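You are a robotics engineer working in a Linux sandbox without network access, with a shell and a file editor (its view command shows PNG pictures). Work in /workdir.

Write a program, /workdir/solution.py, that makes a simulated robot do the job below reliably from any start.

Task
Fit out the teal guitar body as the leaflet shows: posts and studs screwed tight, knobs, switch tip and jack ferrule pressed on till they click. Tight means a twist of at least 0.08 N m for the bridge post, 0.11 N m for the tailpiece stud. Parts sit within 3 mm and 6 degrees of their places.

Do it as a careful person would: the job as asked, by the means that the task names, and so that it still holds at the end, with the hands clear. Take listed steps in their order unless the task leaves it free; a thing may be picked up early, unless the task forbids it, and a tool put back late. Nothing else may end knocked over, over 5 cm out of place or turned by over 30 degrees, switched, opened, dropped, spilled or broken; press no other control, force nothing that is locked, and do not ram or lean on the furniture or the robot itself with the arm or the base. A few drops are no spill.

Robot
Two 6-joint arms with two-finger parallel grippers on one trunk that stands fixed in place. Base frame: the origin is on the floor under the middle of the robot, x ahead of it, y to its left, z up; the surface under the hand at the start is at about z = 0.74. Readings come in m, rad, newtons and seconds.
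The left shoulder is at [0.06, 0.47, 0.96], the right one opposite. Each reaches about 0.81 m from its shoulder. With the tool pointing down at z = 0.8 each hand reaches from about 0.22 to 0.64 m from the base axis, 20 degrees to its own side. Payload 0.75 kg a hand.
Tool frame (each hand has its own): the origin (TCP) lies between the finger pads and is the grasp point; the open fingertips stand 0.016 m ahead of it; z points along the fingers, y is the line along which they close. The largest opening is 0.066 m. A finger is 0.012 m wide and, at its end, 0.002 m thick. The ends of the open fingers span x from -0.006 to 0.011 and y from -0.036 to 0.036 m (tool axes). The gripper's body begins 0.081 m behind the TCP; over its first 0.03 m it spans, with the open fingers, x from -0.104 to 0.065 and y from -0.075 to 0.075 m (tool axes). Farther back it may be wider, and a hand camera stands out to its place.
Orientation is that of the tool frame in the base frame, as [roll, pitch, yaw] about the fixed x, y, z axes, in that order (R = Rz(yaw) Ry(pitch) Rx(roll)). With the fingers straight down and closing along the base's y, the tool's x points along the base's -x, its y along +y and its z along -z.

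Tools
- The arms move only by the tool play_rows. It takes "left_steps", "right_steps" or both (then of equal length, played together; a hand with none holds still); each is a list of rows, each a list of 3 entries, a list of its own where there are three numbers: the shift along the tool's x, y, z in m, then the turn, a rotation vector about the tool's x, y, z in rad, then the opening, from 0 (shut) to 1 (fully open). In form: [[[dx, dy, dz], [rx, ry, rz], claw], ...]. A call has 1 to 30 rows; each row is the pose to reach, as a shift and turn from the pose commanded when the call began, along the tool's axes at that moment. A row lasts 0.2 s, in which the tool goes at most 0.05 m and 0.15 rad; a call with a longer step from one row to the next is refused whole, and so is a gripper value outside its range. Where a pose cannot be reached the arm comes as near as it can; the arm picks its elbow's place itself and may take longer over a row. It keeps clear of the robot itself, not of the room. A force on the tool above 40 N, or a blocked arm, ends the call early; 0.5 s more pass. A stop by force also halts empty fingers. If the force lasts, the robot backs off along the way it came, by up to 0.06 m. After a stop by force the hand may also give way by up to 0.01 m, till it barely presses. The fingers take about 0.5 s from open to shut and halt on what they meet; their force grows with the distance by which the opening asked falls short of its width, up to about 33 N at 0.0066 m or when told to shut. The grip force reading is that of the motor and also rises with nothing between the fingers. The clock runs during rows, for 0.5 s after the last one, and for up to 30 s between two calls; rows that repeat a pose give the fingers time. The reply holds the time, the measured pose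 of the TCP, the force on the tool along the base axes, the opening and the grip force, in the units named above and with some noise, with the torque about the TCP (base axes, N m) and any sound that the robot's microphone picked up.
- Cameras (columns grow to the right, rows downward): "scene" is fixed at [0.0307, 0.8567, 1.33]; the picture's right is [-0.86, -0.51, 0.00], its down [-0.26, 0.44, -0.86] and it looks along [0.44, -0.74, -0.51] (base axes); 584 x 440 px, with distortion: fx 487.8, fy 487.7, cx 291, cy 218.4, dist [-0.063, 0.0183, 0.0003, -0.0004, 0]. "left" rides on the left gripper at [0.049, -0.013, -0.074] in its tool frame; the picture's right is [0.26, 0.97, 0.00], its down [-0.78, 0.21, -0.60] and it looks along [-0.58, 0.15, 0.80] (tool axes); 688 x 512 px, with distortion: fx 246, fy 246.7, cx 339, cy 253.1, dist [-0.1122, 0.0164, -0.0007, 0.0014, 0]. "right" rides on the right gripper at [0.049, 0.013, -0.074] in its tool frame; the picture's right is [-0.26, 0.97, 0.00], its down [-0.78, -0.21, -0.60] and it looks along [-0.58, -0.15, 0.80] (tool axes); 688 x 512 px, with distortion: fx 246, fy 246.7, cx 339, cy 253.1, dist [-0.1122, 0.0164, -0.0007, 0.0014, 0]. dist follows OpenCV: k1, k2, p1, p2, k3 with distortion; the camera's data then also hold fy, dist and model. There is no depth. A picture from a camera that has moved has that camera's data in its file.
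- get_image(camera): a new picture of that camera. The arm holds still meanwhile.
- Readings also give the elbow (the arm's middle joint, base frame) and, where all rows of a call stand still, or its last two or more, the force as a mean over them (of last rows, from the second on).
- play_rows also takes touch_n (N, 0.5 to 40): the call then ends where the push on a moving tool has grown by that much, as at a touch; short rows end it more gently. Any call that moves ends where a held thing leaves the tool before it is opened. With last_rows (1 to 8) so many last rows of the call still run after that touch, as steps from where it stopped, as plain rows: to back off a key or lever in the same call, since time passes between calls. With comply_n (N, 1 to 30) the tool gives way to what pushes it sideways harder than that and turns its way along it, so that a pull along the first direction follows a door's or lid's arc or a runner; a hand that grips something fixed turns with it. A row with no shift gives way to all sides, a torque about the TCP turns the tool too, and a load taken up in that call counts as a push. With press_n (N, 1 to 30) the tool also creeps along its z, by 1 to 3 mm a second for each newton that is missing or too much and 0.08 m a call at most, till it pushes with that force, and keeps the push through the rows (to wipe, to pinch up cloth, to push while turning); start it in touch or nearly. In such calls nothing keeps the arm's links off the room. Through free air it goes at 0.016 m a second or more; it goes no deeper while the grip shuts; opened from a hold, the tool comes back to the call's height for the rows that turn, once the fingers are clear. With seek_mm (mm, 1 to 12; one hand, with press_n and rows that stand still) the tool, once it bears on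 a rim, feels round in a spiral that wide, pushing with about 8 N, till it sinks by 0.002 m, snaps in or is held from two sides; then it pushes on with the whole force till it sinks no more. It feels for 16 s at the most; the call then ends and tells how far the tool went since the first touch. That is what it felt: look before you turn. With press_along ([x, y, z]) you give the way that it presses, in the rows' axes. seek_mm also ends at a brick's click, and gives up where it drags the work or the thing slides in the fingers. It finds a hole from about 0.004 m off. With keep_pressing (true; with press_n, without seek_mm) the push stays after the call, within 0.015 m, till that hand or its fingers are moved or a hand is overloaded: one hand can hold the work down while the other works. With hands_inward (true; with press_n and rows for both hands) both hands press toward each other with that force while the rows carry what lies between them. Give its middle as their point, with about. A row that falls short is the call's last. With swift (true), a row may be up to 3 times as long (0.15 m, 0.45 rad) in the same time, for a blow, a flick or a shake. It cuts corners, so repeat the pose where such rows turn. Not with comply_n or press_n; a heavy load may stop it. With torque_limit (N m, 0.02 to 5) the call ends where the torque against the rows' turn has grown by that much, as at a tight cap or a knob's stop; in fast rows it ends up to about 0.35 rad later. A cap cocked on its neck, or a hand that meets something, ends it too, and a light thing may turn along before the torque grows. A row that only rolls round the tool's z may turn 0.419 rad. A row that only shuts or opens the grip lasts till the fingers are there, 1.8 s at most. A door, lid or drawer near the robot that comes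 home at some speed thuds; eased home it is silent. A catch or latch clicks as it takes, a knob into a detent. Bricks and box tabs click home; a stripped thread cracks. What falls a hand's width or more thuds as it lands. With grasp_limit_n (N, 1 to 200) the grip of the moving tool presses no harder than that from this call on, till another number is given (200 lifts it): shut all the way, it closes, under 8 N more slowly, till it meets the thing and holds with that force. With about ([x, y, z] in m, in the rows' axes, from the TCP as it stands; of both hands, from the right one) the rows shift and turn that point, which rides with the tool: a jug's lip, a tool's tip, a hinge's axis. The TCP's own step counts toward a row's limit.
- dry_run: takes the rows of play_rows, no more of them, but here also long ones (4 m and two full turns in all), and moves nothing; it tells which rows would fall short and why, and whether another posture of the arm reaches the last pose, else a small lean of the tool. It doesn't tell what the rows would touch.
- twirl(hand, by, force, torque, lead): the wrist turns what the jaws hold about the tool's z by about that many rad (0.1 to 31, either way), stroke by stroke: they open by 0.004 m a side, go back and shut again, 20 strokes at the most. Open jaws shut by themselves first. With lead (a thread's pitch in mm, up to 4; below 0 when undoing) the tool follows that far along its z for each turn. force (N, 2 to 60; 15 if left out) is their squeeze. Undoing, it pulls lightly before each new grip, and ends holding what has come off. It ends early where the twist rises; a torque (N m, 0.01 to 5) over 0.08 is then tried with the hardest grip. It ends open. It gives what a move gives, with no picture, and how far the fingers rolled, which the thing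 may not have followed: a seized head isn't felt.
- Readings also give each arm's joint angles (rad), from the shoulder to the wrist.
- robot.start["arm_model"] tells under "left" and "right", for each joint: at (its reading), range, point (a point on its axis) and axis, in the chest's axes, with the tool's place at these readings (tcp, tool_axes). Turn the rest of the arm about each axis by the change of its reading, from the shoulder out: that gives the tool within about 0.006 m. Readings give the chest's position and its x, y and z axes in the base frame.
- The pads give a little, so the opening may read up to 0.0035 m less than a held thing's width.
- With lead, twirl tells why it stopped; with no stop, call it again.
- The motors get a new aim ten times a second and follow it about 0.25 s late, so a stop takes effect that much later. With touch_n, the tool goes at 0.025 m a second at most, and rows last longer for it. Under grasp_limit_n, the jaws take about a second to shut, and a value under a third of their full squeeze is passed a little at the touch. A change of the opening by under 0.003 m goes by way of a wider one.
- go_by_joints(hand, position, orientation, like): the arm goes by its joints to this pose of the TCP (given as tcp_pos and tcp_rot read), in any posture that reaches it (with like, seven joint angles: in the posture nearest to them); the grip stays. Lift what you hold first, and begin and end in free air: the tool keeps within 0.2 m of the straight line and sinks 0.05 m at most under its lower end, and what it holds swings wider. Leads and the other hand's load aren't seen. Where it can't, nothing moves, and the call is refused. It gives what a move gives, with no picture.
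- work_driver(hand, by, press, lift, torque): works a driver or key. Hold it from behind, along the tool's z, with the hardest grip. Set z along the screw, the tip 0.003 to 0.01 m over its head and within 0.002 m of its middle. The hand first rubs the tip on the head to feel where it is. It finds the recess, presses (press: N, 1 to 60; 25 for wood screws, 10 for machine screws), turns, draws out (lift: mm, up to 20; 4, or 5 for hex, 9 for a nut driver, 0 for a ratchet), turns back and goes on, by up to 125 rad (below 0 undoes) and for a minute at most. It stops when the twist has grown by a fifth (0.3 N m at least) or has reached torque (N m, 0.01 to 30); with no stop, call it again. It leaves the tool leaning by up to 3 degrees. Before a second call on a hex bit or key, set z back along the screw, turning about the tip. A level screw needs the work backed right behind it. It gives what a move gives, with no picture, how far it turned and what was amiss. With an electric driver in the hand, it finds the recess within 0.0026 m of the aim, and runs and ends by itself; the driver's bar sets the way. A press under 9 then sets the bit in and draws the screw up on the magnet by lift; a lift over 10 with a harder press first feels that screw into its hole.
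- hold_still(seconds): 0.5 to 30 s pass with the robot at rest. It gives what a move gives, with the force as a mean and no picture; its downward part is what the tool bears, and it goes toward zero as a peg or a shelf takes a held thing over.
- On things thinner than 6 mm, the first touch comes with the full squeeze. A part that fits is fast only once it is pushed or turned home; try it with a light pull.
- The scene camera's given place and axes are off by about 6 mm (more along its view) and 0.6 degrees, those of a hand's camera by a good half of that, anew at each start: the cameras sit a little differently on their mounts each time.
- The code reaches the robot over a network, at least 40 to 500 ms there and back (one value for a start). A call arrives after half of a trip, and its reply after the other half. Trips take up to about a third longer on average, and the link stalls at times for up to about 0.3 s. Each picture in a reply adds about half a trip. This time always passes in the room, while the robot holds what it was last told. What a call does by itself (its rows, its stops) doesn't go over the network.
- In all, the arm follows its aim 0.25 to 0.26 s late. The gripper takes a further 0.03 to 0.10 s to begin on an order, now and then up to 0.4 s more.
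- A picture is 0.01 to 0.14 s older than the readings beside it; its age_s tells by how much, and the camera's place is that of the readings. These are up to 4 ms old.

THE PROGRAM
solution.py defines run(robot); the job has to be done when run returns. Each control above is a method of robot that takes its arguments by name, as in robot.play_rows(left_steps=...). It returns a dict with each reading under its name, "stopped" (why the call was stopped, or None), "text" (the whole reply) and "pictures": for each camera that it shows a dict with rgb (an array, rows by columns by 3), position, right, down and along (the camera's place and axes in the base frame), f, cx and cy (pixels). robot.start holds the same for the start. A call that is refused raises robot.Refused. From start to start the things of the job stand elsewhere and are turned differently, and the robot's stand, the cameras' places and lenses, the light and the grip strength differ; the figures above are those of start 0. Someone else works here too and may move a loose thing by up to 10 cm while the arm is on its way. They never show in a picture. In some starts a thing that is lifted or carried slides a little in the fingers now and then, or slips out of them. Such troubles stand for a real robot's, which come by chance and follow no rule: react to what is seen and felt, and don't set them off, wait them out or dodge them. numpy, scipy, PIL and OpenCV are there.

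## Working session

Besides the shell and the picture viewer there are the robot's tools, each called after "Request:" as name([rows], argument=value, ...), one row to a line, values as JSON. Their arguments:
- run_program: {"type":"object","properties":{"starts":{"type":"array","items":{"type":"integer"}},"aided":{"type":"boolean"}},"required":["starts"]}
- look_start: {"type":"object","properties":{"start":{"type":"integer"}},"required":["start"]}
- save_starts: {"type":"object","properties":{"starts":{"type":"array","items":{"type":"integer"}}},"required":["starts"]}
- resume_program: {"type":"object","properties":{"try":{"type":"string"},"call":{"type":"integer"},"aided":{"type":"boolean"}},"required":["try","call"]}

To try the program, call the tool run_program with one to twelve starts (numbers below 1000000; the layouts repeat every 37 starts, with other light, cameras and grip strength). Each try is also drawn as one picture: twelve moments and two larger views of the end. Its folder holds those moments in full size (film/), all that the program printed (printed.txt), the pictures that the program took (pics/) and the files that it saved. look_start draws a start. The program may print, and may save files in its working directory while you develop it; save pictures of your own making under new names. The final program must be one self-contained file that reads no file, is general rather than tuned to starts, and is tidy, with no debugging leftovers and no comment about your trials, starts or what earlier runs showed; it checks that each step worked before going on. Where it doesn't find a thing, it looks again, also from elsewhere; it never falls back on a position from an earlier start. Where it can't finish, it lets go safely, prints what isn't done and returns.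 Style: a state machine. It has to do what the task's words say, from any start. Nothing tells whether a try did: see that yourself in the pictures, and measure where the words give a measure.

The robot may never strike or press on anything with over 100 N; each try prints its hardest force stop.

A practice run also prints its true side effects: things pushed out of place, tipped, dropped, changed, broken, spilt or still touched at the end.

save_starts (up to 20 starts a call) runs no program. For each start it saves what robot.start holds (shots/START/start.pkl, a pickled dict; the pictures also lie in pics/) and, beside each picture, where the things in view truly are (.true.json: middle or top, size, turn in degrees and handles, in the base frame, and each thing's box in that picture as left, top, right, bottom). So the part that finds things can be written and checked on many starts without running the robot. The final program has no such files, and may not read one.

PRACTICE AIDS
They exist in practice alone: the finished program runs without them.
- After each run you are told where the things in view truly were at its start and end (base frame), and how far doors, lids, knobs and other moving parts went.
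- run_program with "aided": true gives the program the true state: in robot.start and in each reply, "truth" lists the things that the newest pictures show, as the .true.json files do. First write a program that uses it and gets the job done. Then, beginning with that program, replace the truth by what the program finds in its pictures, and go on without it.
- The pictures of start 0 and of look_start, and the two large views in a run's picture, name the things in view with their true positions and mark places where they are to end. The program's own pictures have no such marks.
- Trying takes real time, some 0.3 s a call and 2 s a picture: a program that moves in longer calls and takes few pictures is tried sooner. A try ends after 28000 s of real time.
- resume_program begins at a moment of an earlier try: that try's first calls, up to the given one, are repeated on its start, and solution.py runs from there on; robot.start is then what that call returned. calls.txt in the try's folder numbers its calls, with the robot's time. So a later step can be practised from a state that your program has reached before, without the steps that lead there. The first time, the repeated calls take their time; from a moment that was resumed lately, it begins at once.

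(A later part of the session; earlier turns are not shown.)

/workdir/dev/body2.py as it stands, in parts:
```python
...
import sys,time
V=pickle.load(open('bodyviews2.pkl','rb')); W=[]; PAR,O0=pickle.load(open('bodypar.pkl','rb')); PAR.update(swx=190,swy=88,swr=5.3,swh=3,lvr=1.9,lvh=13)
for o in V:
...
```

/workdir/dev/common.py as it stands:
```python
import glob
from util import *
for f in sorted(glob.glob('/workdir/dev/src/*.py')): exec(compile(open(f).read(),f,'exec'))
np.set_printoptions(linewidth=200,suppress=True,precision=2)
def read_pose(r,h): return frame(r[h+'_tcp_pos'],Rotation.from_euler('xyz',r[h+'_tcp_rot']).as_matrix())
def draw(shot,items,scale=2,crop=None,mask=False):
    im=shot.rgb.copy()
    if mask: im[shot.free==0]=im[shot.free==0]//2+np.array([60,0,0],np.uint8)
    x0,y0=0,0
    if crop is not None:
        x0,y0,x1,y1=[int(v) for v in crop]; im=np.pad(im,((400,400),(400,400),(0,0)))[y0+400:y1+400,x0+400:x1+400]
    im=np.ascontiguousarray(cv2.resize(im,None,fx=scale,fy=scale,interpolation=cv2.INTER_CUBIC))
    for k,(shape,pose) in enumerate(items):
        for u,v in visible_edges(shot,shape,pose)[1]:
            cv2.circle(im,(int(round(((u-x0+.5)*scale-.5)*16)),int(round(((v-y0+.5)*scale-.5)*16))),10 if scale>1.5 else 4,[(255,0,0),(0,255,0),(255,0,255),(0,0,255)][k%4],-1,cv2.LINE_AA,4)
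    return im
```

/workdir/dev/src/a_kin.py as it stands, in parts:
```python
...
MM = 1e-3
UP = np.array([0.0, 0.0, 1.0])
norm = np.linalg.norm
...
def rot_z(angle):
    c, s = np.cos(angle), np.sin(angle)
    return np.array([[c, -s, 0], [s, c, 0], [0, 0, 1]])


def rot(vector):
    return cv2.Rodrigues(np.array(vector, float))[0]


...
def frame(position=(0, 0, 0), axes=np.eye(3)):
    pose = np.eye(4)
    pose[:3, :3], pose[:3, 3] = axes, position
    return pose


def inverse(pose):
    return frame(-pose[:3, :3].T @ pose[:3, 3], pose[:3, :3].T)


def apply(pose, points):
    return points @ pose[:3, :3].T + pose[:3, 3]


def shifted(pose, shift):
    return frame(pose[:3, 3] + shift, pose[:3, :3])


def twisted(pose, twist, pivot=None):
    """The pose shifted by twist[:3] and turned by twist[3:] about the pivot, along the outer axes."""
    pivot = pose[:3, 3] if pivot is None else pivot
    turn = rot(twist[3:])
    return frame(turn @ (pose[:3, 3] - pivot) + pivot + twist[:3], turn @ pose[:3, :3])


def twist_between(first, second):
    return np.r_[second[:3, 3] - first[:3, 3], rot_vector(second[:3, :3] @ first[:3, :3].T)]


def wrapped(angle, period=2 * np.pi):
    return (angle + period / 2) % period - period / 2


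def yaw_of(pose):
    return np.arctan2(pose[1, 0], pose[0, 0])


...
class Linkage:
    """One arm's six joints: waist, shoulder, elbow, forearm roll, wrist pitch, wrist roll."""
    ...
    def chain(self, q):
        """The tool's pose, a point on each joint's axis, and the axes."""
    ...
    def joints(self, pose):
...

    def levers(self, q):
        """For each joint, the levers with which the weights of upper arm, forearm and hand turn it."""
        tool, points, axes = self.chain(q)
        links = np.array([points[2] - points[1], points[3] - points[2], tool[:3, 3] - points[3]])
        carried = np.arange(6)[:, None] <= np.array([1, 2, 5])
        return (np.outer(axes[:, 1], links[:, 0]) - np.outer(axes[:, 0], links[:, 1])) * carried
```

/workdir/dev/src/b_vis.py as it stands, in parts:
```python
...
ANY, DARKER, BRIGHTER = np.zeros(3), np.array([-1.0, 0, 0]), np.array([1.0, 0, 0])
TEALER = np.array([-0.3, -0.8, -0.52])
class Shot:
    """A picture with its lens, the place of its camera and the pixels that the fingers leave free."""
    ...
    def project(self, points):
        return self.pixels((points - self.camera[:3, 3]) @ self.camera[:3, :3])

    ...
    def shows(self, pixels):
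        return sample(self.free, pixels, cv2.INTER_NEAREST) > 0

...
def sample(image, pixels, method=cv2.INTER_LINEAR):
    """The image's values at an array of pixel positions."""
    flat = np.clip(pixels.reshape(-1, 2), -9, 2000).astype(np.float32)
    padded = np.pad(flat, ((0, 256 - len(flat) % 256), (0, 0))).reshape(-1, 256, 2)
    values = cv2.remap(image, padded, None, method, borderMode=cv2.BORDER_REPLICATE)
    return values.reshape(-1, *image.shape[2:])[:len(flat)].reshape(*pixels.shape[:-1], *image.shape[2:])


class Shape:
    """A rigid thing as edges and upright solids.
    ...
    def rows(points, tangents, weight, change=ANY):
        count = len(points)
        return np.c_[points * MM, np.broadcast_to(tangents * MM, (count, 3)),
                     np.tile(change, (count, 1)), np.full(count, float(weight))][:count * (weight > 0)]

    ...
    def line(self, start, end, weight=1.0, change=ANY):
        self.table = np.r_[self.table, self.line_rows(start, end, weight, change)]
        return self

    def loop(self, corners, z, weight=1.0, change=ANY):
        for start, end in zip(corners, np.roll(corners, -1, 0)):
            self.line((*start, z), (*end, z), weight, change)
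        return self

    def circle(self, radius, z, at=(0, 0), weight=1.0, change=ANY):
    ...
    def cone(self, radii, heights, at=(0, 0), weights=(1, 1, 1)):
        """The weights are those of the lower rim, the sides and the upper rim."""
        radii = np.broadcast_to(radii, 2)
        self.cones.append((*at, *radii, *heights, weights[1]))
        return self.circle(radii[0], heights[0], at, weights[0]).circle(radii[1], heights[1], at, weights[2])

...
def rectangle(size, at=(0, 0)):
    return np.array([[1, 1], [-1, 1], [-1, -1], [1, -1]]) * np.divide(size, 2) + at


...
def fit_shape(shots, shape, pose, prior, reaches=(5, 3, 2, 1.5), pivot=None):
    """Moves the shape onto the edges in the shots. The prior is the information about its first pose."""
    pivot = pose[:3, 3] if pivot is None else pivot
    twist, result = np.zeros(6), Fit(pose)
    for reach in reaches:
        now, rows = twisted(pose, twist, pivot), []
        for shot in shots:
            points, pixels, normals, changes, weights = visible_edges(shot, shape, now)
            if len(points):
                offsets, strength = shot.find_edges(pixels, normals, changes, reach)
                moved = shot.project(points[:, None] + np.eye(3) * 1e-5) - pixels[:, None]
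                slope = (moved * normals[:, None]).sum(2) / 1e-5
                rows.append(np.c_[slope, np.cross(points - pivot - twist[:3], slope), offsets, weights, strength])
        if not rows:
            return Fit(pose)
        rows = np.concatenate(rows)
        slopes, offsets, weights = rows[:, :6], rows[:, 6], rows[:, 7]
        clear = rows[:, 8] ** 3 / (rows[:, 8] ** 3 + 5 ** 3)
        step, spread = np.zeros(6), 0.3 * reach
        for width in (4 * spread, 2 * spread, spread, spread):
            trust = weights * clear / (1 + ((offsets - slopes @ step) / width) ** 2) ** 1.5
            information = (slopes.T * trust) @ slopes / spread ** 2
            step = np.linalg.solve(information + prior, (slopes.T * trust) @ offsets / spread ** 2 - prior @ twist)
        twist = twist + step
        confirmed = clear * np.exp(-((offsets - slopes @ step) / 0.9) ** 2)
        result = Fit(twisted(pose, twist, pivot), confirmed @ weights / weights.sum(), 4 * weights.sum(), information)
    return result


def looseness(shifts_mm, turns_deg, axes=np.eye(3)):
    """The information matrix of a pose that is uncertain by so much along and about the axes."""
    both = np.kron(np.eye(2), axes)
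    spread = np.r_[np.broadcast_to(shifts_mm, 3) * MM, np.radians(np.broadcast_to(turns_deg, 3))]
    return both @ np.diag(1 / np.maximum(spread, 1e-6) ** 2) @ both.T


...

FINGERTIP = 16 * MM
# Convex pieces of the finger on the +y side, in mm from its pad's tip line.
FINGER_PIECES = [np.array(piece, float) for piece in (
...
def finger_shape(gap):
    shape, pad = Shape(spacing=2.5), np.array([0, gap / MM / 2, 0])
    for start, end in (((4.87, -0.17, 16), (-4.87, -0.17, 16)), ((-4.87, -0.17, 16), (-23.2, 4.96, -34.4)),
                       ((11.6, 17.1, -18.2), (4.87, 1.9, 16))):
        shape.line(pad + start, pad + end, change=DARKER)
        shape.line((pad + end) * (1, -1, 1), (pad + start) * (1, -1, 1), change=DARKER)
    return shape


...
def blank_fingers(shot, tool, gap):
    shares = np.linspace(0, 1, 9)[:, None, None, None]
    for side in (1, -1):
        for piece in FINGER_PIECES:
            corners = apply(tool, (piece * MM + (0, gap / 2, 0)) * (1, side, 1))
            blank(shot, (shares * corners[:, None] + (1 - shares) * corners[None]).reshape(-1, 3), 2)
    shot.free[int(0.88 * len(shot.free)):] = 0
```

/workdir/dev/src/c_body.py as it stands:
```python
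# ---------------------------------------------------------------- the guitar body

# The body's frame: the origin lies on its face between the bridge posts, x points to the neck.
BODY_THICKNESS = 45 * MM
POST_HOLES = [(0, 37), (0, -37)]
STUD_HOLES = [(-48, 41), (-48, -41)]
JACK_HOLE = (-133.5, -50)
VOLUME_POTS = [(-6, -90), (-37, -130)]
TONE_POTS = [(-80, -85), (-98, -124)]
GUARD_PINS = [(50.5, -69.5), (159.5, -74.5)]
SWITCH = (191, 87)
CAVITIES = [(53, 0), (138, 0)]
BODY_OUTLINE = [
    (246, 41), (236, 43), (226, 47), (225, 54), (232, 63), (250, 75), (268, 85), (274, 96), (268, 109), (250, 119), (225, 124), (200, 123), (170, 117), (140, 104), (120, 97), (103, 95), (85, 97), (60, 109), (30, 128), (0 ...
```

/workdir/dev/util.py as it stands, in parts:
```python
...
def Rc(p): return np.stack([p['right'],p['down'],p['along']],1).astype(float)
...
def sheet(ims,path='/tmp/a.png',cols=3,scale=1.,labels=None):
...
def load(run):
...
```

```bash
cd /workdir/dev
python3 - <<'E'
import pickle,numpy as np,textwrap,re
from scipy.interpolate import CubicSpline
P,O=pickle.load(open('bodypar.pkl','rb'))
txt=textwrap.fill(', '.join('(%.1f,~%.1f)'%tuple(o) for o in O),114,initial_indent='    ',subsequent_indent='    ').replace('~',' ')
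open('src/c_body.py','w').write('''# ---------------------------------------------------------------- the guitar body

# The body's frame: the origin lies on its face between the bridge posts, x points to the neck.
TABLE = 0.74
FACE = TABLE + 44 * MM
POST_HOLES = [(0, 37), (0, -37)]
STUD_HOLES = [(-48, 41), (-48, -41)]
JACK_HOLE = (-134, -50)
VOLUME_POTS = [(-7, -90), (-37, -130)]
TONE_POTS = [(-80, -85), (-98, -125)]
GUARD_PINS = [(50, -70), (160, -75)]
SWITCH = (190, 88)
CAVITIES = [(53, 0), (138, 0)]
BODY_OUTLINE = np.array([
'''+txt+'''])


class BodyShape(Shape):
    ROUNDING = 3.9

    def __init__(self):
        super().__init__(spacing=3)
        way = np.r_[0, np.cumsum(norm(np.diff(BODY_OUTLINE, axis=0), axis=1))]
        curve, steps = CubicSpline(way, BODY_OUTLINE), np.arange(0, way[-1], 5.0)
        self.rim, self.rim_tangents = np.c_[curve(steps), 0 * steps], np.c_[5 * curve(steps, 1), 0 * steps]
        for at in POST_HOLES + STUD_HOLES:
            self.circle(6.7, 0.2, at).circle(4, 0.2, at, change=DARKER)
        self.circle(8.75, 0.2, JACK_HOLE).circle(6, 0.2, JACK_HOLE, change=DARKER)
        for at in CAVITIES:
            self.loop(rectangle((39.4, 71.3), at), 0)
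        self.line((240, 27, 0), (176, 27, 0)).line((176, 27, 0), (176, -27, 0)).line((176, -27, 0), (240, -27, 0))
        angles = np.radians(np.arange(30, 360, 60))
        for at in VOLUME_POTS + TONE_POTS:
            self.loop(6.2 * np.c_[np.cos(angles), np.sin(angles)] + at, 2.35, 0.7)
            self.cone(2.85, (2.35, 11), at, (0.5, 1, 0.5))
        for at in GUARD_PINS:
            self.cone(2.4, (0, 5.9), at, (0.5, 1, 0.5))
        self.cone(4.5, (0, 2.5), SWITCH, (0.3, 0, 1)).cone(1.6, (2.5, 12), SWITCH, (0, 1, 0.5))

    def outlines(self, eye):
        """Adds the far part of the rounded rim, where it stands against the table."""
        outward = np.cross(self.rim_tangents, UP) / norm(self.rim_tangents, axis=1, keepdims=True)
        sight = eye / MM - self.rim
        view = np.c_[(sight * outward).sum(1), sight[:, 2] + self.ROUNDING]
        view /= norm(view, axis=1, keepdims=True)
        points = self.rim + self.ROUNDING * (outward * (view[:, 1:] - 1) - UP * (view[:, :1] + 1))
        far = view[:, 0] < -0.02
        return super().outlines(eye) + [self.rows(points[far], self.rim_tangents[far], 0.3, TEALER)]


def depth_in_body(points):
    """How far points of the body's frame lie inside its outline, in mm."""
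    outline = BODY_OUTLINE.astype(np.float32)
    return np.array([cv2.pointPolygonTest(outline, (x / MM, y / MM), True) for x, y, _ in points])


def search_body(shots, pose, wide):
    """The body's pose near the given one that best covers the teal in the shots."""
    grid = np.array([(x, y, 0) for x in range(-210, 330, 11) for y in range(-210, 210, 11)]) * MM
    depth = depth_in_body(grid)
    keep = (depth > -40) & ~((abs(grid[:, 1]) < 50 * MM) & (grid[:, 0] > 28 * MM))
    grid, sign = grid[keep], np.sign(depth[keep])
    teals = [np.where((shot.image[..., 1] < -8) & (shot.image[..., 2] < 0), 1, -1).astype(np.float32) * shot.free
             for shot in shots]
    for step, count in ((18 * MM, 9), (6 * MM, 3), (2 * MM, 3))[0 if wide else 1:]:
        steps = np.arange(-count, count + 1) * step
        shifts = np.array([(x, y, 0) for x in steps for y in steps])
        turned = [pose @ frame(axes=rot_z(3.3 * turn)) for turn in steps]
        scores = np.array([sum(sample(teal, shot.project(apply(each, grid) + shifts[:, None])) @ sign
                               for shot, teal in zip(shots, teals)) for each in turned])
        turn, shift = np.unravel_index(scores.argmax(), scores.shape)
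        pose = shifted(turned[turn], shifts[shift])
    return pose


# ---------------------------------------------------------------- calibration

class Calibration:
    """A Kalman filter over the body's place and the errors of both arms.

    An arm's errors are its joints' offsets, the twist of its base, the twist of its hand,
    the stretch of its two long links and the give of its forearm.
    """

    ARM = np.array([25, 6, 7, 50, 45, 45, 1.5, 1.5, 0.5, 4, 4, 1, 0.3, 0.3, 0.9, 2, 2, 2, 2.5, 2.5, 40]) * 1e-3
    BODY = np.array([0.1, 0.1, 0.002, 0.3])
    UNMODELLED = np.diag(np.repeat([0.25 * MM, 0.001], 3) ** 2)
    PLACES = {"left": slice(4, 25), "right": slice(25, 46)}

    def __init__(self, body):
        self.state = np.r_[body[:3, 3], yaw_of(body), np.zeros(42)]
        self.spread = np.diag(np.r_[self.BODY, self.ARM, self.ARM] ** 2)

    def body(self, state=None):
        state = self.state if state is None else state
        return frame(state[:3], rot_z(state[3]))

    def true_pose(self, arm, read, state=None):
        errors = (self.state if state is None else state)[self.PLACES[arm.name]]
        q = arm.linkage.joints(read)
        tool, points, axes = arm.linkage.chain(q)
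        offsets = errors[:6] + np.eye(6)[3] * errors[20] * np.cross(tool[:3, 3] - points[3], axes[3])[2]
        pose = twisted(arm.linkage.tool(q + offsets) @ inverse(tool) @ read, errors[6:12], points[0])
        pose = shifted(pose, errors[18:20] @ np.diff(points[1:4], axis=0))
        return pose @ frame(errors[12:15], rot(errors[15:18]))

    def read_pose(self, arm, true):
        read = true
        for _ in range(5):
            read = read @ inverse(self.true_pose(arm, read)) @ true
        return read

    def misfit(self, arm, read, seen, state):
        """The twist from the modelled tool to the tool that sees the body so, and its slopes."""
        def twist(values):
            return twist_between(self.true_pose(arm, read, values), self.body(values) @ inverse(seen))
        here = twist(state)
        return here, np.array([twist(state + step) - here for step in np.eye(len(state)) * 1e-6]).T / 1e-6

    def doubt(self, arm, read):
        """The covariance of the body's pose against the tool, about the tool's origin."""
        seen = inverse(self.true_pose(arm, read)) @ self.body()
        slopes = self.misfit(arm, read, seen, self.state)[1]
        return slopes @ self.spread @ slopes.T + self.UNMODELLED

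    def learn(self, arm, read, seen, information):
        """Takes in the body's pose as it was seen in the tool's frame."""
        noise, state = 3 * np.linalg.inv(information + looseness(100, 30)) + self.UNMODELLED, self.state
        for _ in range(3):
            misfit, slopes = self.misfit(arm, read, seen, state)
            gain = self.spread @ slopes.T @ np.linalg.inv(slopes @ self.spread @ slopes.T + noise)
            state = self.state - gain @ (misfit + slopes @ (self.state - state))
        kept = np.eye(len(state)) - gain @ slopes
        self.state, self.spread = state, kept @ self.spread @ kept.T + gain @ noise @ gain.T
        self.spread[self.PLACES[arm.name], self.PLACES[arm.name]] += np.diag((0.004 * self.ARM) ** 2)

    def loosen_body(self, distance):
        self.spread[:4, :4] += np.diag(np.array([1, 1, 0, 5]) * distance) ** 2


''')
s=open('src/b_vis.py').read()
s=s.replace("np.array([0, gap / MM / 2, 0])","np.array([FINGER_OFFSET, gap / 2, 0]) / MM").replace("(piece * MM + (0, gap / 2, 0))","(piece * MM + (FINGER_OFFSET, gap / 2, 0))").replace("FINGERTIP = 16 * MM\n","FINGERTIP, FINGER_OFFSET, FULL_GAP = 16 * MM, 3.6 * MM, 66 * MM\n")
s=s.replace("            if len(points):\n","            if weights.sum() > 0.5:\n")
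open('src/b_vis.py','w').write(s)
s=open('src/a_kin.py').read()
s=s[:s.index("\n    def levers")]+"\n\n"
open('src/a_kin.py','w').write(s)
E
cat > cal1.py <<'E'
from common import *
import types,time
BODY=BodyShape()
def mount_of(p,h):
    S=Shot(p); S.camera=inverse(read_pose(p['before'],h))@frame(p['position'],Rc(p))
    u,_,v=np.linalg.svd(S.camera[:3,:3]); S.camera[:3,:3]=u@v
    f=fit_shape([S],finger_shape(.066),np.eye(4),looseness(5,.22),(30,20,12,7,4,2,1.5),S.camera[:3,3]); return inverse(f.pose)@S.camera,f
def calibrate(run,st,verbose=True):
    P=load(run)[1]
    sc=[p for p in P if p['hand']=='scene'][0]; S=Shot(sc); S.camera=frame(sc['position'],Rc(sc))
    B=search_body([S],frame((.47,.07,FACE),rot_z(-np.pi/2)),True); C=Calibration(B); print('scene',C.state[:4]*[1e3,1e3,1e3,57.3])
    for h,s in(('left',1),('right',-1)):
        arm=types.SimpleNamespace(name=h,linkage=Linkage((.06,.47*s,.96)))
        Q=[p for p in P if p['hand']==h]; m,f=max((mount_of(p,h) for p in Q[:4]),key=lambda r:r[1].support); log=[]
        for p in Q: p['arm']=arm; p['mount']=m; p['read']=read_pose(p['before'],h)
        for i,p in enumerate([p for p in Q if p['tag']=='body']+[p for p in Q if p['tag']!='body' and p['before'][h+'_finger_gap']>.06]):
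            S=Shot(p); T=C.true_pose(arm,p['read']); S.camera=T@m; blank_fingers(S,T,p['before'][h+'_finger_gap'])
            if i==0: f=fit_shape([S],BODY,search_body([S],C.body(),False),looseness(10,4),(16,12,9,6,4,3,2,1.5)); f=fit_shape([S],BODY,f.pose,looseness(10,4),(2,1.5),T[:3,3])
            else: f=fit_shape([S],BODY,C.body(),np.linalg.inv(9*C.doubt(arm,p['read'])),(9,6,4,3,2,1.5) if i<3 else (5,3,2,1.5),T[:3,3])
            ok=f.support>.65 and f.length>200
            if f.length>200: log.append('%.2f/%.1f'%(f.support,norm(apply(C.body()@inverse(f.pose),T[:3,3])-T[:3,3])/MM))
            if ok: C.learn(arm,p['read'],inverse(T)@f.pose,f.information)
        if verbose: print(h,(m[:3,3])/MM,' '.join(log))
    print(C.state[:4]*[1e3,1e3,1e3,57.3])
    for p in P:
        if p['hand']!='scene': p['T']=C.true_pose(p.pop('arm'),p['read']); p['body']=C.body(); p['st']=st
    return [p for p in P if p['hand']!='scene']
def shot_of(p):
    if 'rgb' not in p: p=dict(p,rgb=np.ascontiguousarray(cv2.imread(p['file'])[:,:,::-1]))
    S=Shot(p); S.camera=p['T']@p['mount']; blank_fingers(S,p['T'],p['before'][p['hand']+'_finger_gap']); return S
if __name__=='__main__':
    A=[]
    for st in(1,2,3,5,6,8): A+=[{k:v for k,v in p.items() if k!='rgb'} for p in calibrate(f'008_start{st}',st)]
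    pickle.dump(A,open('views.pkl','wb'))
E
time python3 cal1.py
```

```text
scene [456.   102.   784.   -93.41]
left [ 44.41 -14.08 -66.92] 0.80/33.9 0.87/4.0 0.91/0.7 0.87/0.4 0.92/1.1 0.87/0.4 0.85/0.1
right [ 52.41  15.91 -78.  ] 0.93/7.9 0.93/0.6 0.88/0.6 0.95/0.4 0.92/0.5 0.91/0.2 0.95/0.9 0.90/0.4 0.91/0.4
[461.45  82.49 784.49 -89.52]
scene [468.   160.   784.   -90.01]
left [ 50.62 -11.68 -75.15] 0.91/10.8 0.94/5.6 0.92/0.6 0.96/0.1 0.93/0.3 0.91/0.2 0.93/0.5 0.93/0.5 0.96/0.5 0.90/0.4 0.81/0.4
right [ 52.07  12.64 -71.64] 0.56/23.3 0.19/10.6 0.15/9.2 0.17/13.9 0.23/5.1 0.10/3.3 0.32/23.0
[451.92 172.26 782.61 -90.21]
scene [464.    46.   784.   -90.38]
left [ 47.5  -16.86 -68.04] 0.83/23.7 0.90/2.9 0.91/1.3 0.92/0.6 0.92/0.5 0.86/0.3 0.92/0.4 0.82/0.2
right [ 54.02  12.21 -74.78] 0.93/18.0 0.92/1.5 0.94/0.6 0.93/0.6 0.91/0.5 0.93/0.4 0.98/0.6 0.91/0.6 0.96/0.2
[463.94  35.28 783.91 -89.08]
scene [442.   174.   784.   -88.49]
left [ 51.72 -16.35 -78.  ] 0.91/46.1 0.90/4.9 0.92/0.3 0.92/0.3 0.95/0.6 0.91/0.3 0.93/0.7 0.95/0.3 0.98/0.3 0.93/0.4 0.93/0.5
right [ 55.07   8.38 -80.15] 0.91/4.5 0.91/1.3 0.87/1.1 0.95/0.4 0.96/0.2 0.90/0.2 0.91/0.2
[465.85 125.13 783.63 -90.36]
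scene [484.   -88.   784.   -75.64]
left [ 48.03 -14.57 -70.02] 0.15/46.9 0.16/18.7 0.16/7.8 0.07/2.6 0.09/5.0 0.10/3.8
right [ 46.76  12.19 -70.43] 0.14/40.3 0.08/10.5 0.07/1.7 0.09/3.4 0.05/1.7 0.09/0.8 0.14/6.6 0.15/4.9 0.10/22.4 0.17/1.9 0.19/20.9 0.12/2.1 0.04/1.7 0.07/6.1
[484.   -88.   784.   -75.64]
scene [438.    78.   784.   -90.76]
left [ 51.06 -12.82 -80.14] 0.89/50.3 0.88/0.8 0.93/1.5 0.93/0.1 0.94/0.9 0.90/0.3 0.94/2.3
right [ 47.97  13.91 -70.52] 0.93/26.4 0.90/0.9 0.94/0.2 0.94/0.1 0.92/0.3 0.97/0.4 0.97/0.4 0.92/0.8 0.89/0.3 0.95/0.5
[465.96  22.71 784.81 -90.94]
real	0m31.212s
user	0m29.363s
sys	0m1.991s
```

```bash
cd /workdir/dev; python3 - <<'E'
s=open('src/c_body.py').read()
a=s.index("def search_body"); b=s.index("# ---------------------------------------------------------------- calibration")
s=s[:a]+'''def cover_teal(shot, pose):
    """The body's pose, searched widely around the given one, that best covers the teal in the shot."""
    grid = np.array([(x, y, 0) for x in range(-210, 330, 11) for y in range(-210, 210, 11)]) * MM
    depth = depth_in_body(grid)
    keep = (depth > -40) & ~((abs(grid[:, 1]) < 50 * MM) & (grid[:, 0] > 28 * MM))
    grid, sign = grid[keep], np.sign(depth[keep])
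    teal = np.where((shot.image[..., 1] < -8) & (shot.image[..., 2] < 0), 1, -1).astype(np.float32) * shot.free
    for step, count in ((18 * MM, 8), (6 * MM, 3), (2 * MM, 3)):
        steps = np.arange(-count, count + 1) * step
        shifts = np.array([(x, y, 0) for x in steps for y in steps])
        turned = [pose @ frame(axes=rot_z(3.3 * turn)) for turn in steps]
        scores = np.array([sample(teal, shot.project(apply(each, grid) + shifts[:, None])) @ sign for each in turned])
        turn, shift = np.unravel_index(scores.argmax(), scores.shape)
        pose = shifted(turned[turn], shifts[shift])
    return pose


def search_body(shot, guess, pivot):
    """Fits the body to a shot whose camera is known only roughly."""
    start, best, dice = cover_teal(shot, guess), Fit(guess), np.random.default_rng(0)
    for attempt in range(16):
        scatter = dice.normal(size=6) * (4 * MM, 4 * MM, 10 * MM, 0.04, 0.04, 0.02) * min(attempt, 1)
        rough = fit_shape([shot], BODY, twisted(start, scatter), looseness(20, 6), (16, 16, 12, 9, 6, 6, 4, 3))
        fit = fit_shape([shot], BODY, rough.pose, looseness(20, 6), (3, 2, 1.5), pivot)
        best = max(best, fit, key=lambda each: each.support)
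        if best.support > 0.78:
            break
    return best


BODY = BodyShape()


'''+s[b:]
open('src/c_body.py','w').write(s)
s=open('cal1.py').read()
s=s.replace("B=search_body([S],frame((.47,.07,FACE),rot_z(-np.pi/2)),True); C=Calibration(B); print('scene',C.state[:4]*[1e3,1e3,1e3,57.3])","C=Calibration(frame((.47,.07,FACE),rot_z(-np.pi/2)))")
a=s.index("if i==0: f="); b=s.index("\n",a); s=s[:a]+"if i==0: f=search_body(S,C.body(),T[:3,3])"+s[b:]
open('cal1.py','w').write(s)
E
time python3 cal1.py
cat > parts0.py <<'E'
from cal1 import *
import sys
A=pickle.load(open('views.pkl','rb'))
TR={}
for p in A:
    for t in p['truth']: TR.setdefault(p['st'],{})[str(t['centre'])]=t
def near(name,n=6,tilt=False):
    c=[]
    for p in A:
        for t in TR[p['st']].values():
            if t['name']==name and (t['tilt']>3)==tilt:
                loc=apply(inverse(p['T']),np.array(t['centre']))
                if abs(loc[1])<.02 and abs(loc[0])<.03: c.append((norm(loc),p,t))
    c.sort(key=lambda v:v[0]); return c[:n]
if __name__=='__main__':
  ims=[]
  for name,r in (('bridge post',32),('tailpiece stud',32),('volume knob',32),('tone knob',32),('switch washer',40)):
    for d,p,t in near(name,12)[::2]:
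        S=shot_of(p); uv=S.project(np.array(t['centre'])).round(); ims.append(draw(S,[],108/r,(uv[0]-r,uv[1]-r,uv[0]+r,uv[1]+r)))
  sheet(ims,cols=6)
E
python3 parts0.py
```

```text
left [ 44.41 -14.08 -66.92] 0.80/9.9 0.87/4.0 0.91/0.7 0.87/0.4 0.92/1.1 0.87/0.4 0.85/0.1
right [ 52.41  15.91 -78.  ] 0.93/7.9 0.93/0.6 0.88/0.6 0.95/0.4 0.92/0.5 0.91/0.2 0.95/0.9 0.90/0.4 0.91/0.4
[461.45  82.48 784.49 -89.52]
left [ 50.62 -11.68 -75.15] 0.91/99.6 0.94/5.4 0.92/0.6 0.96/0.1 0.93/0.3 0.91/0.2 0.93/0.5 0.93/0.5 0.96/0.5 0.90/0.4 0.81/0.4
right [ 52.07  12.64 -71.64] 0.92/19.8 0.92/2.0 0.87/0.5 0.96/0.2 0.94/0.4 0.91/0.4 0.99/1.9 0.81/0.4 0.91/1.1
[460.2  186.04 783.17 -88.67]
left [ 47.5  -16.86 -68.04] 0.83/47.7 0.90/3.0 0.91/1.3 0.92/0.6 0.92/0.5 0.86/0.3 0.92/0.4 0.82/0.2
right [ 54.02  12.21 -74.78] 0.93/18.4 0.92/1.5 0.94/0.6 0.93/0.6 0.91/0.5 0.93/0.4 0.98/0.6 0.91/0.6 0.96/0.2
[463.95  35.28 783.92 -89.07]
left [ 51.72 -16.35 -78.  ] 0.91/61.4 0.90/5.1 0.92/0.3 0.92/0.3 0.95/0.6 0.91/0.3 0.93/0.7 0.95/0.3 0.98/0.3 0.93/0.4 0.93/0.5
right [ 55.07   8.38 -80.15] 0.91/3.6 0.91/1.4 0.87/1.1 0.95/0.4 0.96/0.2 0.89/0.2 0.91/0.2
[465.86 125.1  783.63 -90.36]
left [ 48.03 -14.57 -70.02] 0.93/11.3 0.89/2.6 0.93/0.2 0.94/0.4 0.91/0.6 0.90/0.5 0.96/0.5 0.98/0.4 0.90/0.5
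right [ 46.76  12.19 -70.43] 0.91/3.3 0.92/1.3 0.86/0.2 0.94/0.2 0.88/0.7 0.90/0.3 0.91/0.4
[464.42  74.26 783.73 -90.3 ]
left [ 51.06 -12.82 -80.14] 0.89/33.7 0.88/0.8 0.93/1.5 0.93/0.1 0.94/0.9 0.90/0.3 0.94/2.3
right [ 47.97  13.91 -70.52] 0.93/26.9 0.90/0.9 0.94/0.2 0.94/0.1 0.92/0.3 0.97/0.4 0.97/0.4 0.92/0.9 0.89/0.3 0.95/0.5
[465.97  22.69 784.81 -90.94]
real	0m34.303s
user	0m31.562s
sys	0m2.853s
```

View /tmp/a.png

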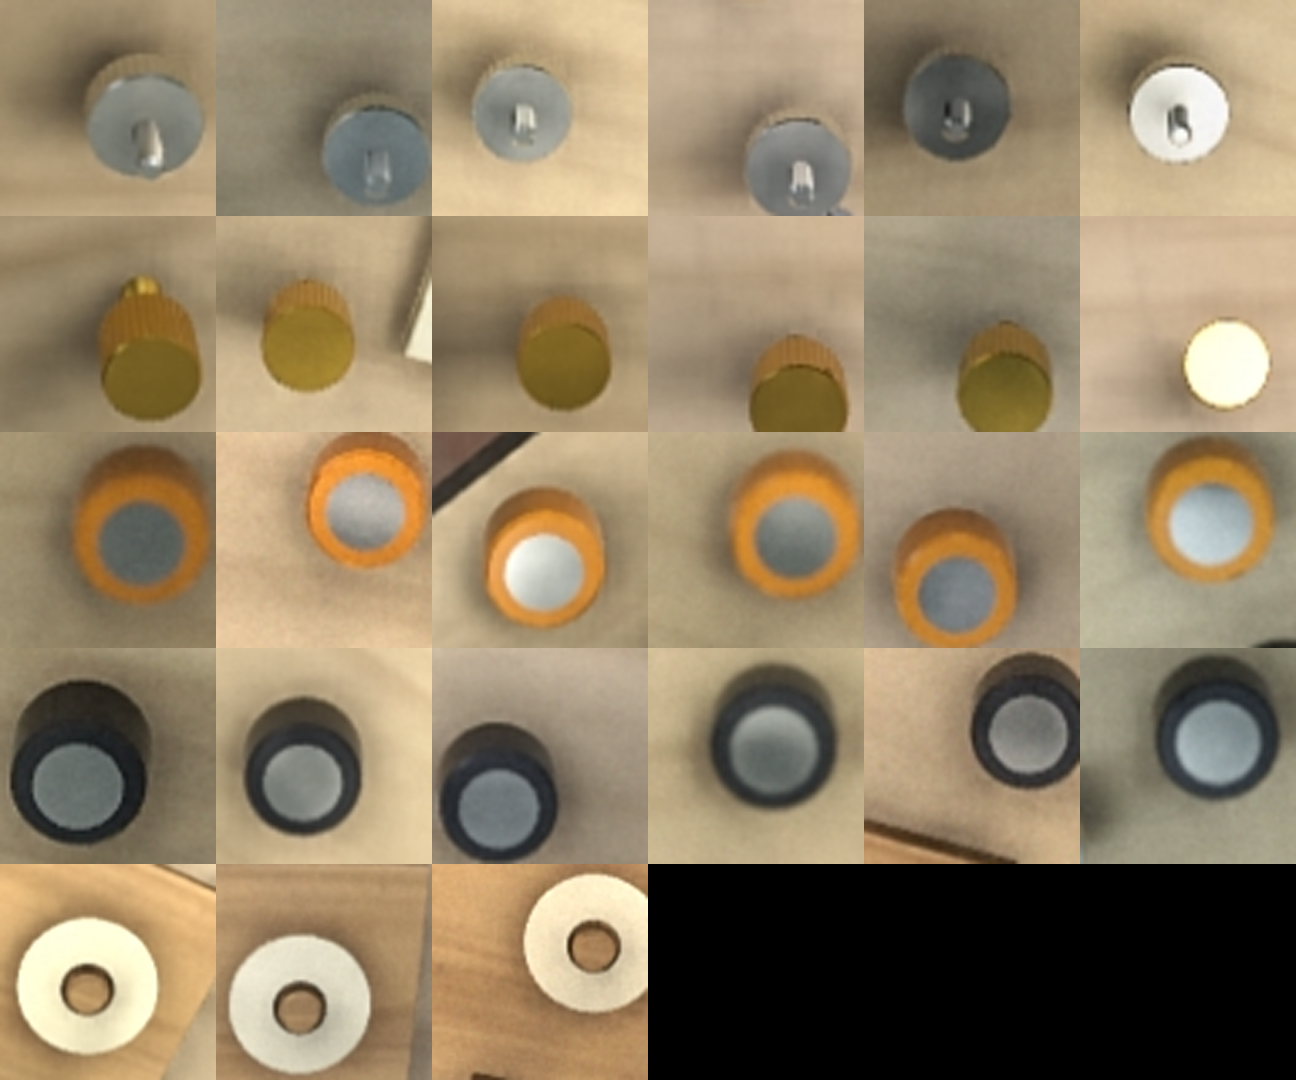

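```bash
cd /workdir/dev; cat > parts1.py <<'E'
from parts0 import *
M={'volume knob':Shape().cone((12,11),(0,15),weights=(.5,1,1)).circle(7.3,15),'tailpiece stud':Shape().cone(7,(18,31),weights=(.3,1,1)),'bridge post':Shape().cone(8,(13,21),weights=(.1,.1,1)),
 'neck pickup':Shape().box((38,70),(0,25)),'bridge pickup':Shape().box((38,70),(0,25)),'switch washer':Shape().circle(16.5,2).circle(6,2)}
M['tone knob']=M['volume knob']
for p in A:
    if p['tag']!='part' or p['st'] not in (1,2,5,8): continue
    for t in TR[p['st']].values():
        loc=apply(inverse(p['T']),np.array(t['centre']))
        if t['name'] in M and t['tilt']<3 and norm(np.array(t['centre'])[:2]-p['read'][:2,3])<.015:
            S=shot_of(p); P=frame((*t['centre'][:2],t['foot_top_z'][0]),rot_z(np.radians(t['yaw'])))
            f=max((fit_shape([S],M[t['name']],shifted(P,(i*.005,j*.005,0)),looseness((10,10,.01),(.01,.01,3)),(8,5,3,2,1.5)) for i in(-2,-1,0,1,2) for j in(-2,-1,0,1,2)),key=lambda f:f.support)
            print(p['st'],p['hand'],t['name'].ljust(15),P[:2,3],(f.pose-P)[:2,3]/MM,round(f.support,2),np.degrees(wrapped(yaw_of(f.pose)-yaw_of(P))).round(1))
E
python3 parts1.py
```

```text
1 left switch washer   [0.5  0.43] [-4.48  4.71] 0.75 0.0
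1 left volume knob     [0.64 0.32] [-3.38  5.44] 0.67 0.0
1 left volume knob     [0.54 0.52] [-5.82  4.9 ] 0.73 0.0
1 left tone knob       [0.41 0.32] [-3.62  3.72] 0.61 0.0
1 left tone knob       [0.4  0.46] [-4.82  4.12] 0.6 0.0
1 right neck pickup     [ 0.3  -0.23] [3.38 0.91] 0.54 0.0
1 right bridge pickup   [ 0.35 -0.38] [1.77 2.87] 0.4 0.1
1 right bridge post     [ 0.68 -0.25] [-1.94  6.86] 0.39 0.0
1 right tailpiece stud  [ 0.68 -0.43] [2.97 7.51] 0.41 -0.0
1 right bridge post     [ 0.64 -0.37] [-1.02  4.82] 0.44 -0.0
1 right tailpiece stud  [ 0.47 -0.35] [-3.42  4.27] 0.41 -0.0
2 left switch washer   [0.47 0.52] [-11.12   8.99] 0.9 -0.0
2 left volume knob     [0.39 0.44] [-9.81  6.67] 0.77 0.0
2 left volume knob     [0.29 0.38] [-8.36  4.69] 0.8 0.0
2 left tone knob       [0.4  0.54] [-11.98   6.64] 0.79 0.0
2 left tone knob       [0.64 0.63] [-13.51  13.13] 0.76 0.0
2 right neck pickup     [ 0.49 -0.15] [2.2  8.01] 0.54 0.9
2 right bridge pickup   [ 0.32 -0.19] [6.26 4.38] 0.44 1.7
2 right bridge post     [ 0.45 -0.38] [8.06 8.45] 0.41 0.0
2 right tailpiece stud  [ 0.41 -0.39] [8.01 7.96] 0.42 0.0
2 right bridge post     [ 0.63 -0.26] [2.   9.11] 0.49 -0.0
5 left switch washer   [0.52 0.49] [ 4.9  -3.63] 0.87 0.0
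5 left volume knob     [0.27 0.17] [ 2.58 -1.68] 0.72 0.0
5 left volume knob     [0.3 0.4] [ 3.8  -1.69] 0.76 0.0
5 left tone knob       [0.41 0.56] [ 4.45 -2.26] 0.74 0.0
5 left tone knob       [0.43 0.52] [ 4.62 -2.32] 0.71 0.0
5 right neck pickup     [ 0.34 -0.19] [ 2.89 -4.56] 0.59 -0.2
5 right bridge pickup   [ 0.72 -0.28] [ 2.1  -5.49] 0.47 -0.3
5 right bridge post     [ 0.47 -0.3 ] [-1.64 -5.68] 0.5 -0.0
5 right tailpiece stud  [ 0.49 -0.24] [-5.48 -5.29] 0.46 0.0
5 right bridge post     [ 0.29 -0.34] [-0.97 -1.14] 0.41 0.0
5 right tailpiece stud  [ 0.39 -0.31] [-5.53 -4.41] 0.44 -0.0
8 left switch washer   [0.5  0.38] [ 7.7  -5.99] 0.83 0.0
8 left volume knob     [0.4 0.3] [ 6.97 -3.19] 0.65 0.0
8 left volume knob     [0.42 0.36] [ 7.35 -4.45] 0.73 0.0
8 left tone knob       [0.54 0.46] [ 8.92 -7.27] 0.69 0.0
8 left tone knob       [0.32 0.39] [ 8.   -2.36] 0.64 0.0
8 right neck pickup     [ 0.32 -0.29] [-1.92 -2.8 ] 0.57 -0.0
8 right bridge pickup   [ 0.35 -0.37] [-3.41 -3.78] 0.45 -0.8
8 right bridge post     [ 0.45 -0.45] [-7.41 -4.58] 0.41 0.0
8 right tailpiece stud  [ 0.52 -0.51] [-10.51  -4.05] 0.45 0.0
8 right bridge post     [ 0.51 -0.4 ] [-6.83 -5.71] 0.41 -0.0
```

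```bash
cd /workdir/dev; cat > parts2.py <<'E'
from parts0 import *
ROT={}
kn=Shape().cone((12,11),(0,15),weights=(.5,1,1)).circle(7.3,15)
for p in A:
    if p['tag']!='part': continue
    for t in TR[p['st']].values():
        if 'knob' in t['name'] and norm(np.array(t['centre'])[:2]-p['read'][:2,3])<.015:
            S=shot_of(p); P=frame((*t['centre'][:2],.74))
            f=max((fit_shape([S],kn,frame(axes=rot_z(a))@P,looseness((10,10,.01),(.01,.01,3)),(8,5,3,2,1.5)) for a in(-.02,-.01,0,.01,.02)),key=lambda f:f.support)
            ROT.setdefault(p['st'],[]).append(np.cross(P[:3,3],f.pose[:3,3])[2]/norm(P[:2,3])**2)
for st in TR:
    a=np.median(ROT[st]); print(st,a*57.3)
    for t in TR[st].values(): t['pose']=frame(axes=rot_z(a))@frame((*t['centre'][:2],t['foot_top_z'][0]),rot_z(np.radians(t['yaw'])))
pickle.dump(TR,open('truth.pkl','wb'))
E
python3 parts2.py; cat > pv.py <<'E'
from cal1 import *
A=pickle.load(open('views.pkl','rb')); TR=pickle.load(open('truth.pkl','rb'))
def views(name,tilt=False,maxd=.3):
    c=[]
    for p in A:
        if p['before'][p['hand']+'_finger_gap']<.06: continue
        for t in TR[p['st']].values():
            if t['name']==name and (t['tilt']>3)==tilt:
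                cam=p['T']@p['mount']; loc=apply(inverse(cam),t['pose'][:3,3]); v=cam[:3,3]-t['pose'][:3,3]
                if loc[2]>0 and abs(loc[0]/loc[2])<1.2 and -1<loc[1]/loc[2]<.45 and norm(loc)<maxd: c.append((norm(loc),np.degrees(np.arcsin(v[2]/norm(v))),p,t))
    c.sort(key=lambda v:v[0]); return c
def ortho(S,P,z,hx,hy,k=6):
    y,x=np.meshgrid(np.arange(-hy*k,hy*k+1)/k,np.arange(-hx*k,hx*k+1)/k)
    im=sample(S.rgb,S.project(apply(P,np.stack([x,y,0*x+z],-1)*MM)),cv2.INTER_CUBIC).copy()
    im[(np.isclose(x%5,0)&np.isclose(y%5,0))]=(255,0,0); m=cv2.dilate((np.isclose(x%10,0)&np.isclose(y%10,0)).astype(np.uint8),np.ones((3,3)))>0; im[m]=(0,0,255)
    return im
if __name__=='__main__':
    ims=[]
    for name,z in (('guitar bridge',10),('tailpiece',5),('pickup ring',4),('neck pickup',25)):
        n=0
        for d,el,p,t in views(name):
            S=shot_of(p)
            if S.shows(S.project(apply(t['pose'],np.c_[rectangle(np.array(t['size'][:2])*1.1),np.zeros(4)]))).all() and (el>55 if n<2 else el<45):
                ims.append(ortho(S,t['pose'],z,28,56,4)); n+=1
                if n==3: break
    sheet(ims,cols=3)
E
python3 pv.py
```

```text
1 0.5737117887744495
2 1.1568548475540121
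3 0.8465433967465789
5 -0.44731014382632817
6 -0.41441104976641474
8 -0.8620563344517851
```

View /tmp/a.png

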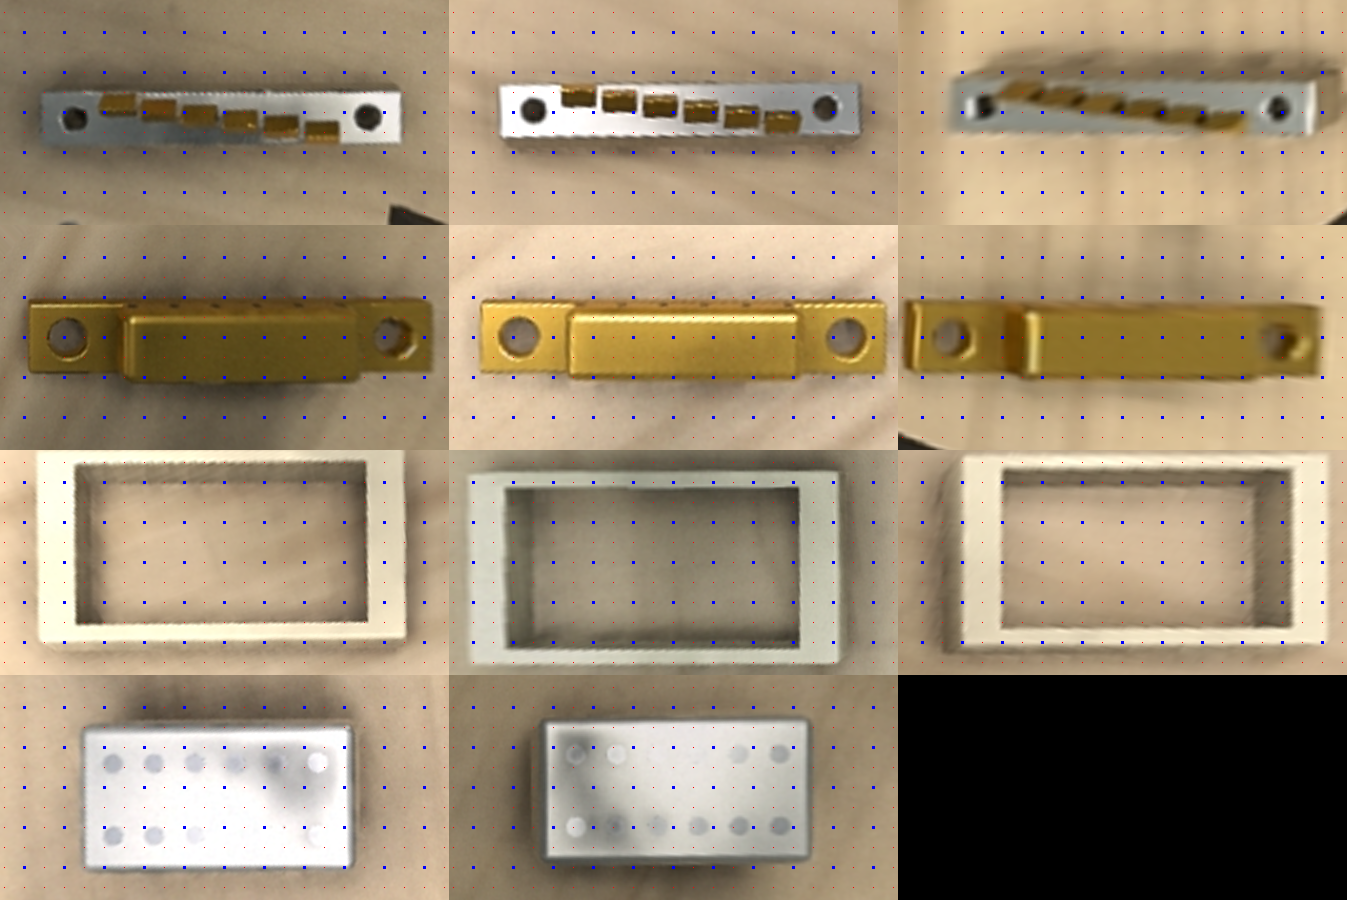

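```bash
cd /workdir/dev; cat > parts3.py <<'E'
from pv import *
def side(S,c,hx,z0,z1,k=6):
    v=S.camera[:3,3]-c; v[2]=0; v/=norm(v); r=np.cross(UP,v)
    x,z=np.meshgrid(np.arange(-hx*k,hx*k+1)/k,np.arange(z1*k,z0*k-1,-1)/k)
    im=sample(S.rgb,S.project(c+(x[...,None]*r+z[...,None]*UP)*MM),cv2.INTER_CUBIC).copy()
    m=cv2.dilate((np.isclose(x%5,0)&np.isclose(z%5,0)).astype(np.uint8),np.ones((2,2)))>0; im[m]=(0,0,255); im[np.isclose(z,0)&np.isclose(x%1,0)]=(255,0,0)
    return im
if __name__=='__main__':
  ims=[];lab=[]
  for name in ('bridge post','tailpiece stud','tone knob'):
    n=0
    for d,el,p,t in views(name,maxd=.35):
        if el>42: continue
        S=shot_of(p); c=t['pose'][:3,3]
        if S.shows(S.project(c+np.array([[0,0,0],[0,0,.035],[.01,0,.02],[-.01,0,.02]]))).all():
            ims.append(side(S,c,18,-12,40,5)); lab.append('%d %d'%(d*1000,el)); n+=1
            if n==5: break
    for d,el,p,t in (views(name,True)+views('tailpiece stud',True)[2:])[:2]:
        S=shot_of(p); ims.append(ortho(S,t['pose'],6,26,18,5)); lab.append('%d t%d'%(p['st'],t['tilt']))
  sheet(ims,cols=7,labels=lab)
  for name in ('tailpiece','guitar bridge','neck pickup','pickup ring','white pickguard'): print(name,[t['yaw'] for st in TR for t in TR[st].values() if t['name']==name])
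E
python3 parts3.py
```

```text
tailpiece [-84.0, 45.0, -141.0, 65.0, -63.0, -37.0]
guitar bridge [89.0, -157.0, 55.0, -12.0, 12.0, -83.0]
neck pickup [84.0, -87.0, 101.0, -91.0, -62.0, 83.0]
pickup ring [95.0, 118.0, 160.0, -161.0, 86.0, 104.0, -137.0, 93.0, 9.0, -115.0, -79.0, -120.0]
white pickguard [-90.0, -81.0, -89.0, -91.0, -90.0, -90.0]
```

View /tmp/a.png

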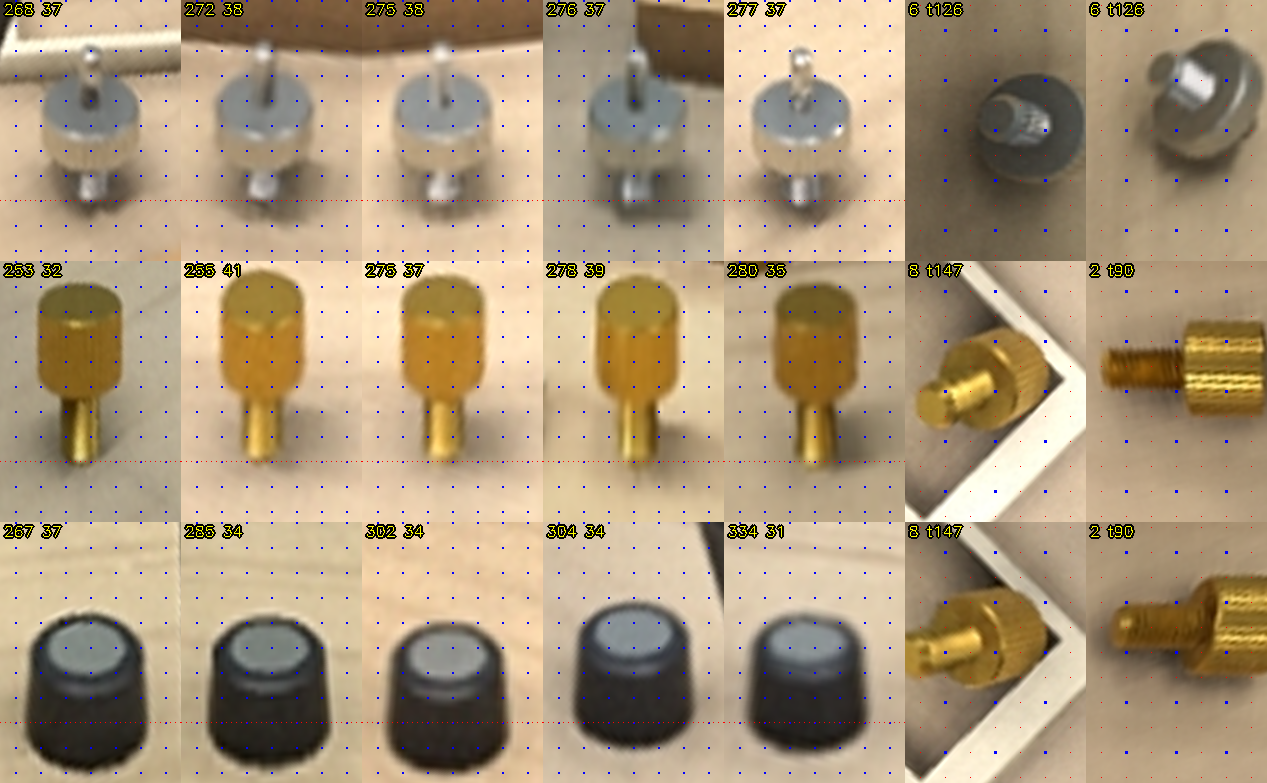

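```bash
cd /workdir/dev; cat > parts4.py <<'E'
from parts3 import *
ims=[]
for st in (1,2,3,5,6,8):
    y,x=np.meshgrid(np.arange(.72,.0,-.0016),np.arange(.82,.18,-.0016)); G=np.stack([x,y,0*x+.745],-1)
    acc=np.zeros(x.shape+(3,),np.uint8); best=np.zeros(x.shape)
    for p in A:
        if p['st']==st and p['hand']=='left' and p['tag']=='survey':
            S=shot_of(p); uv=S.project(G); v=S.camera[:3,3]-G; w=S.shows(uv)*v[...,2]/norm(v,axis=-1); m=w>best; best=np.maximum(best,w); acc[m]=sample(S.rgb,uv)[m]
    acc[(np.round(x*1000)%100<1.6)&(np.arange(x.shape[1])%6==0)]=255; acc[(np.round(y*1000)%100<1.6)&(np.arange(x.shape[0])[:,None]%6==0)]=255
    ims.append(acc)
sheet(ims,cols=3,labels=(1,2,3,5,6,8))
E
python3 parts4.py
```

```text
(no output)
```

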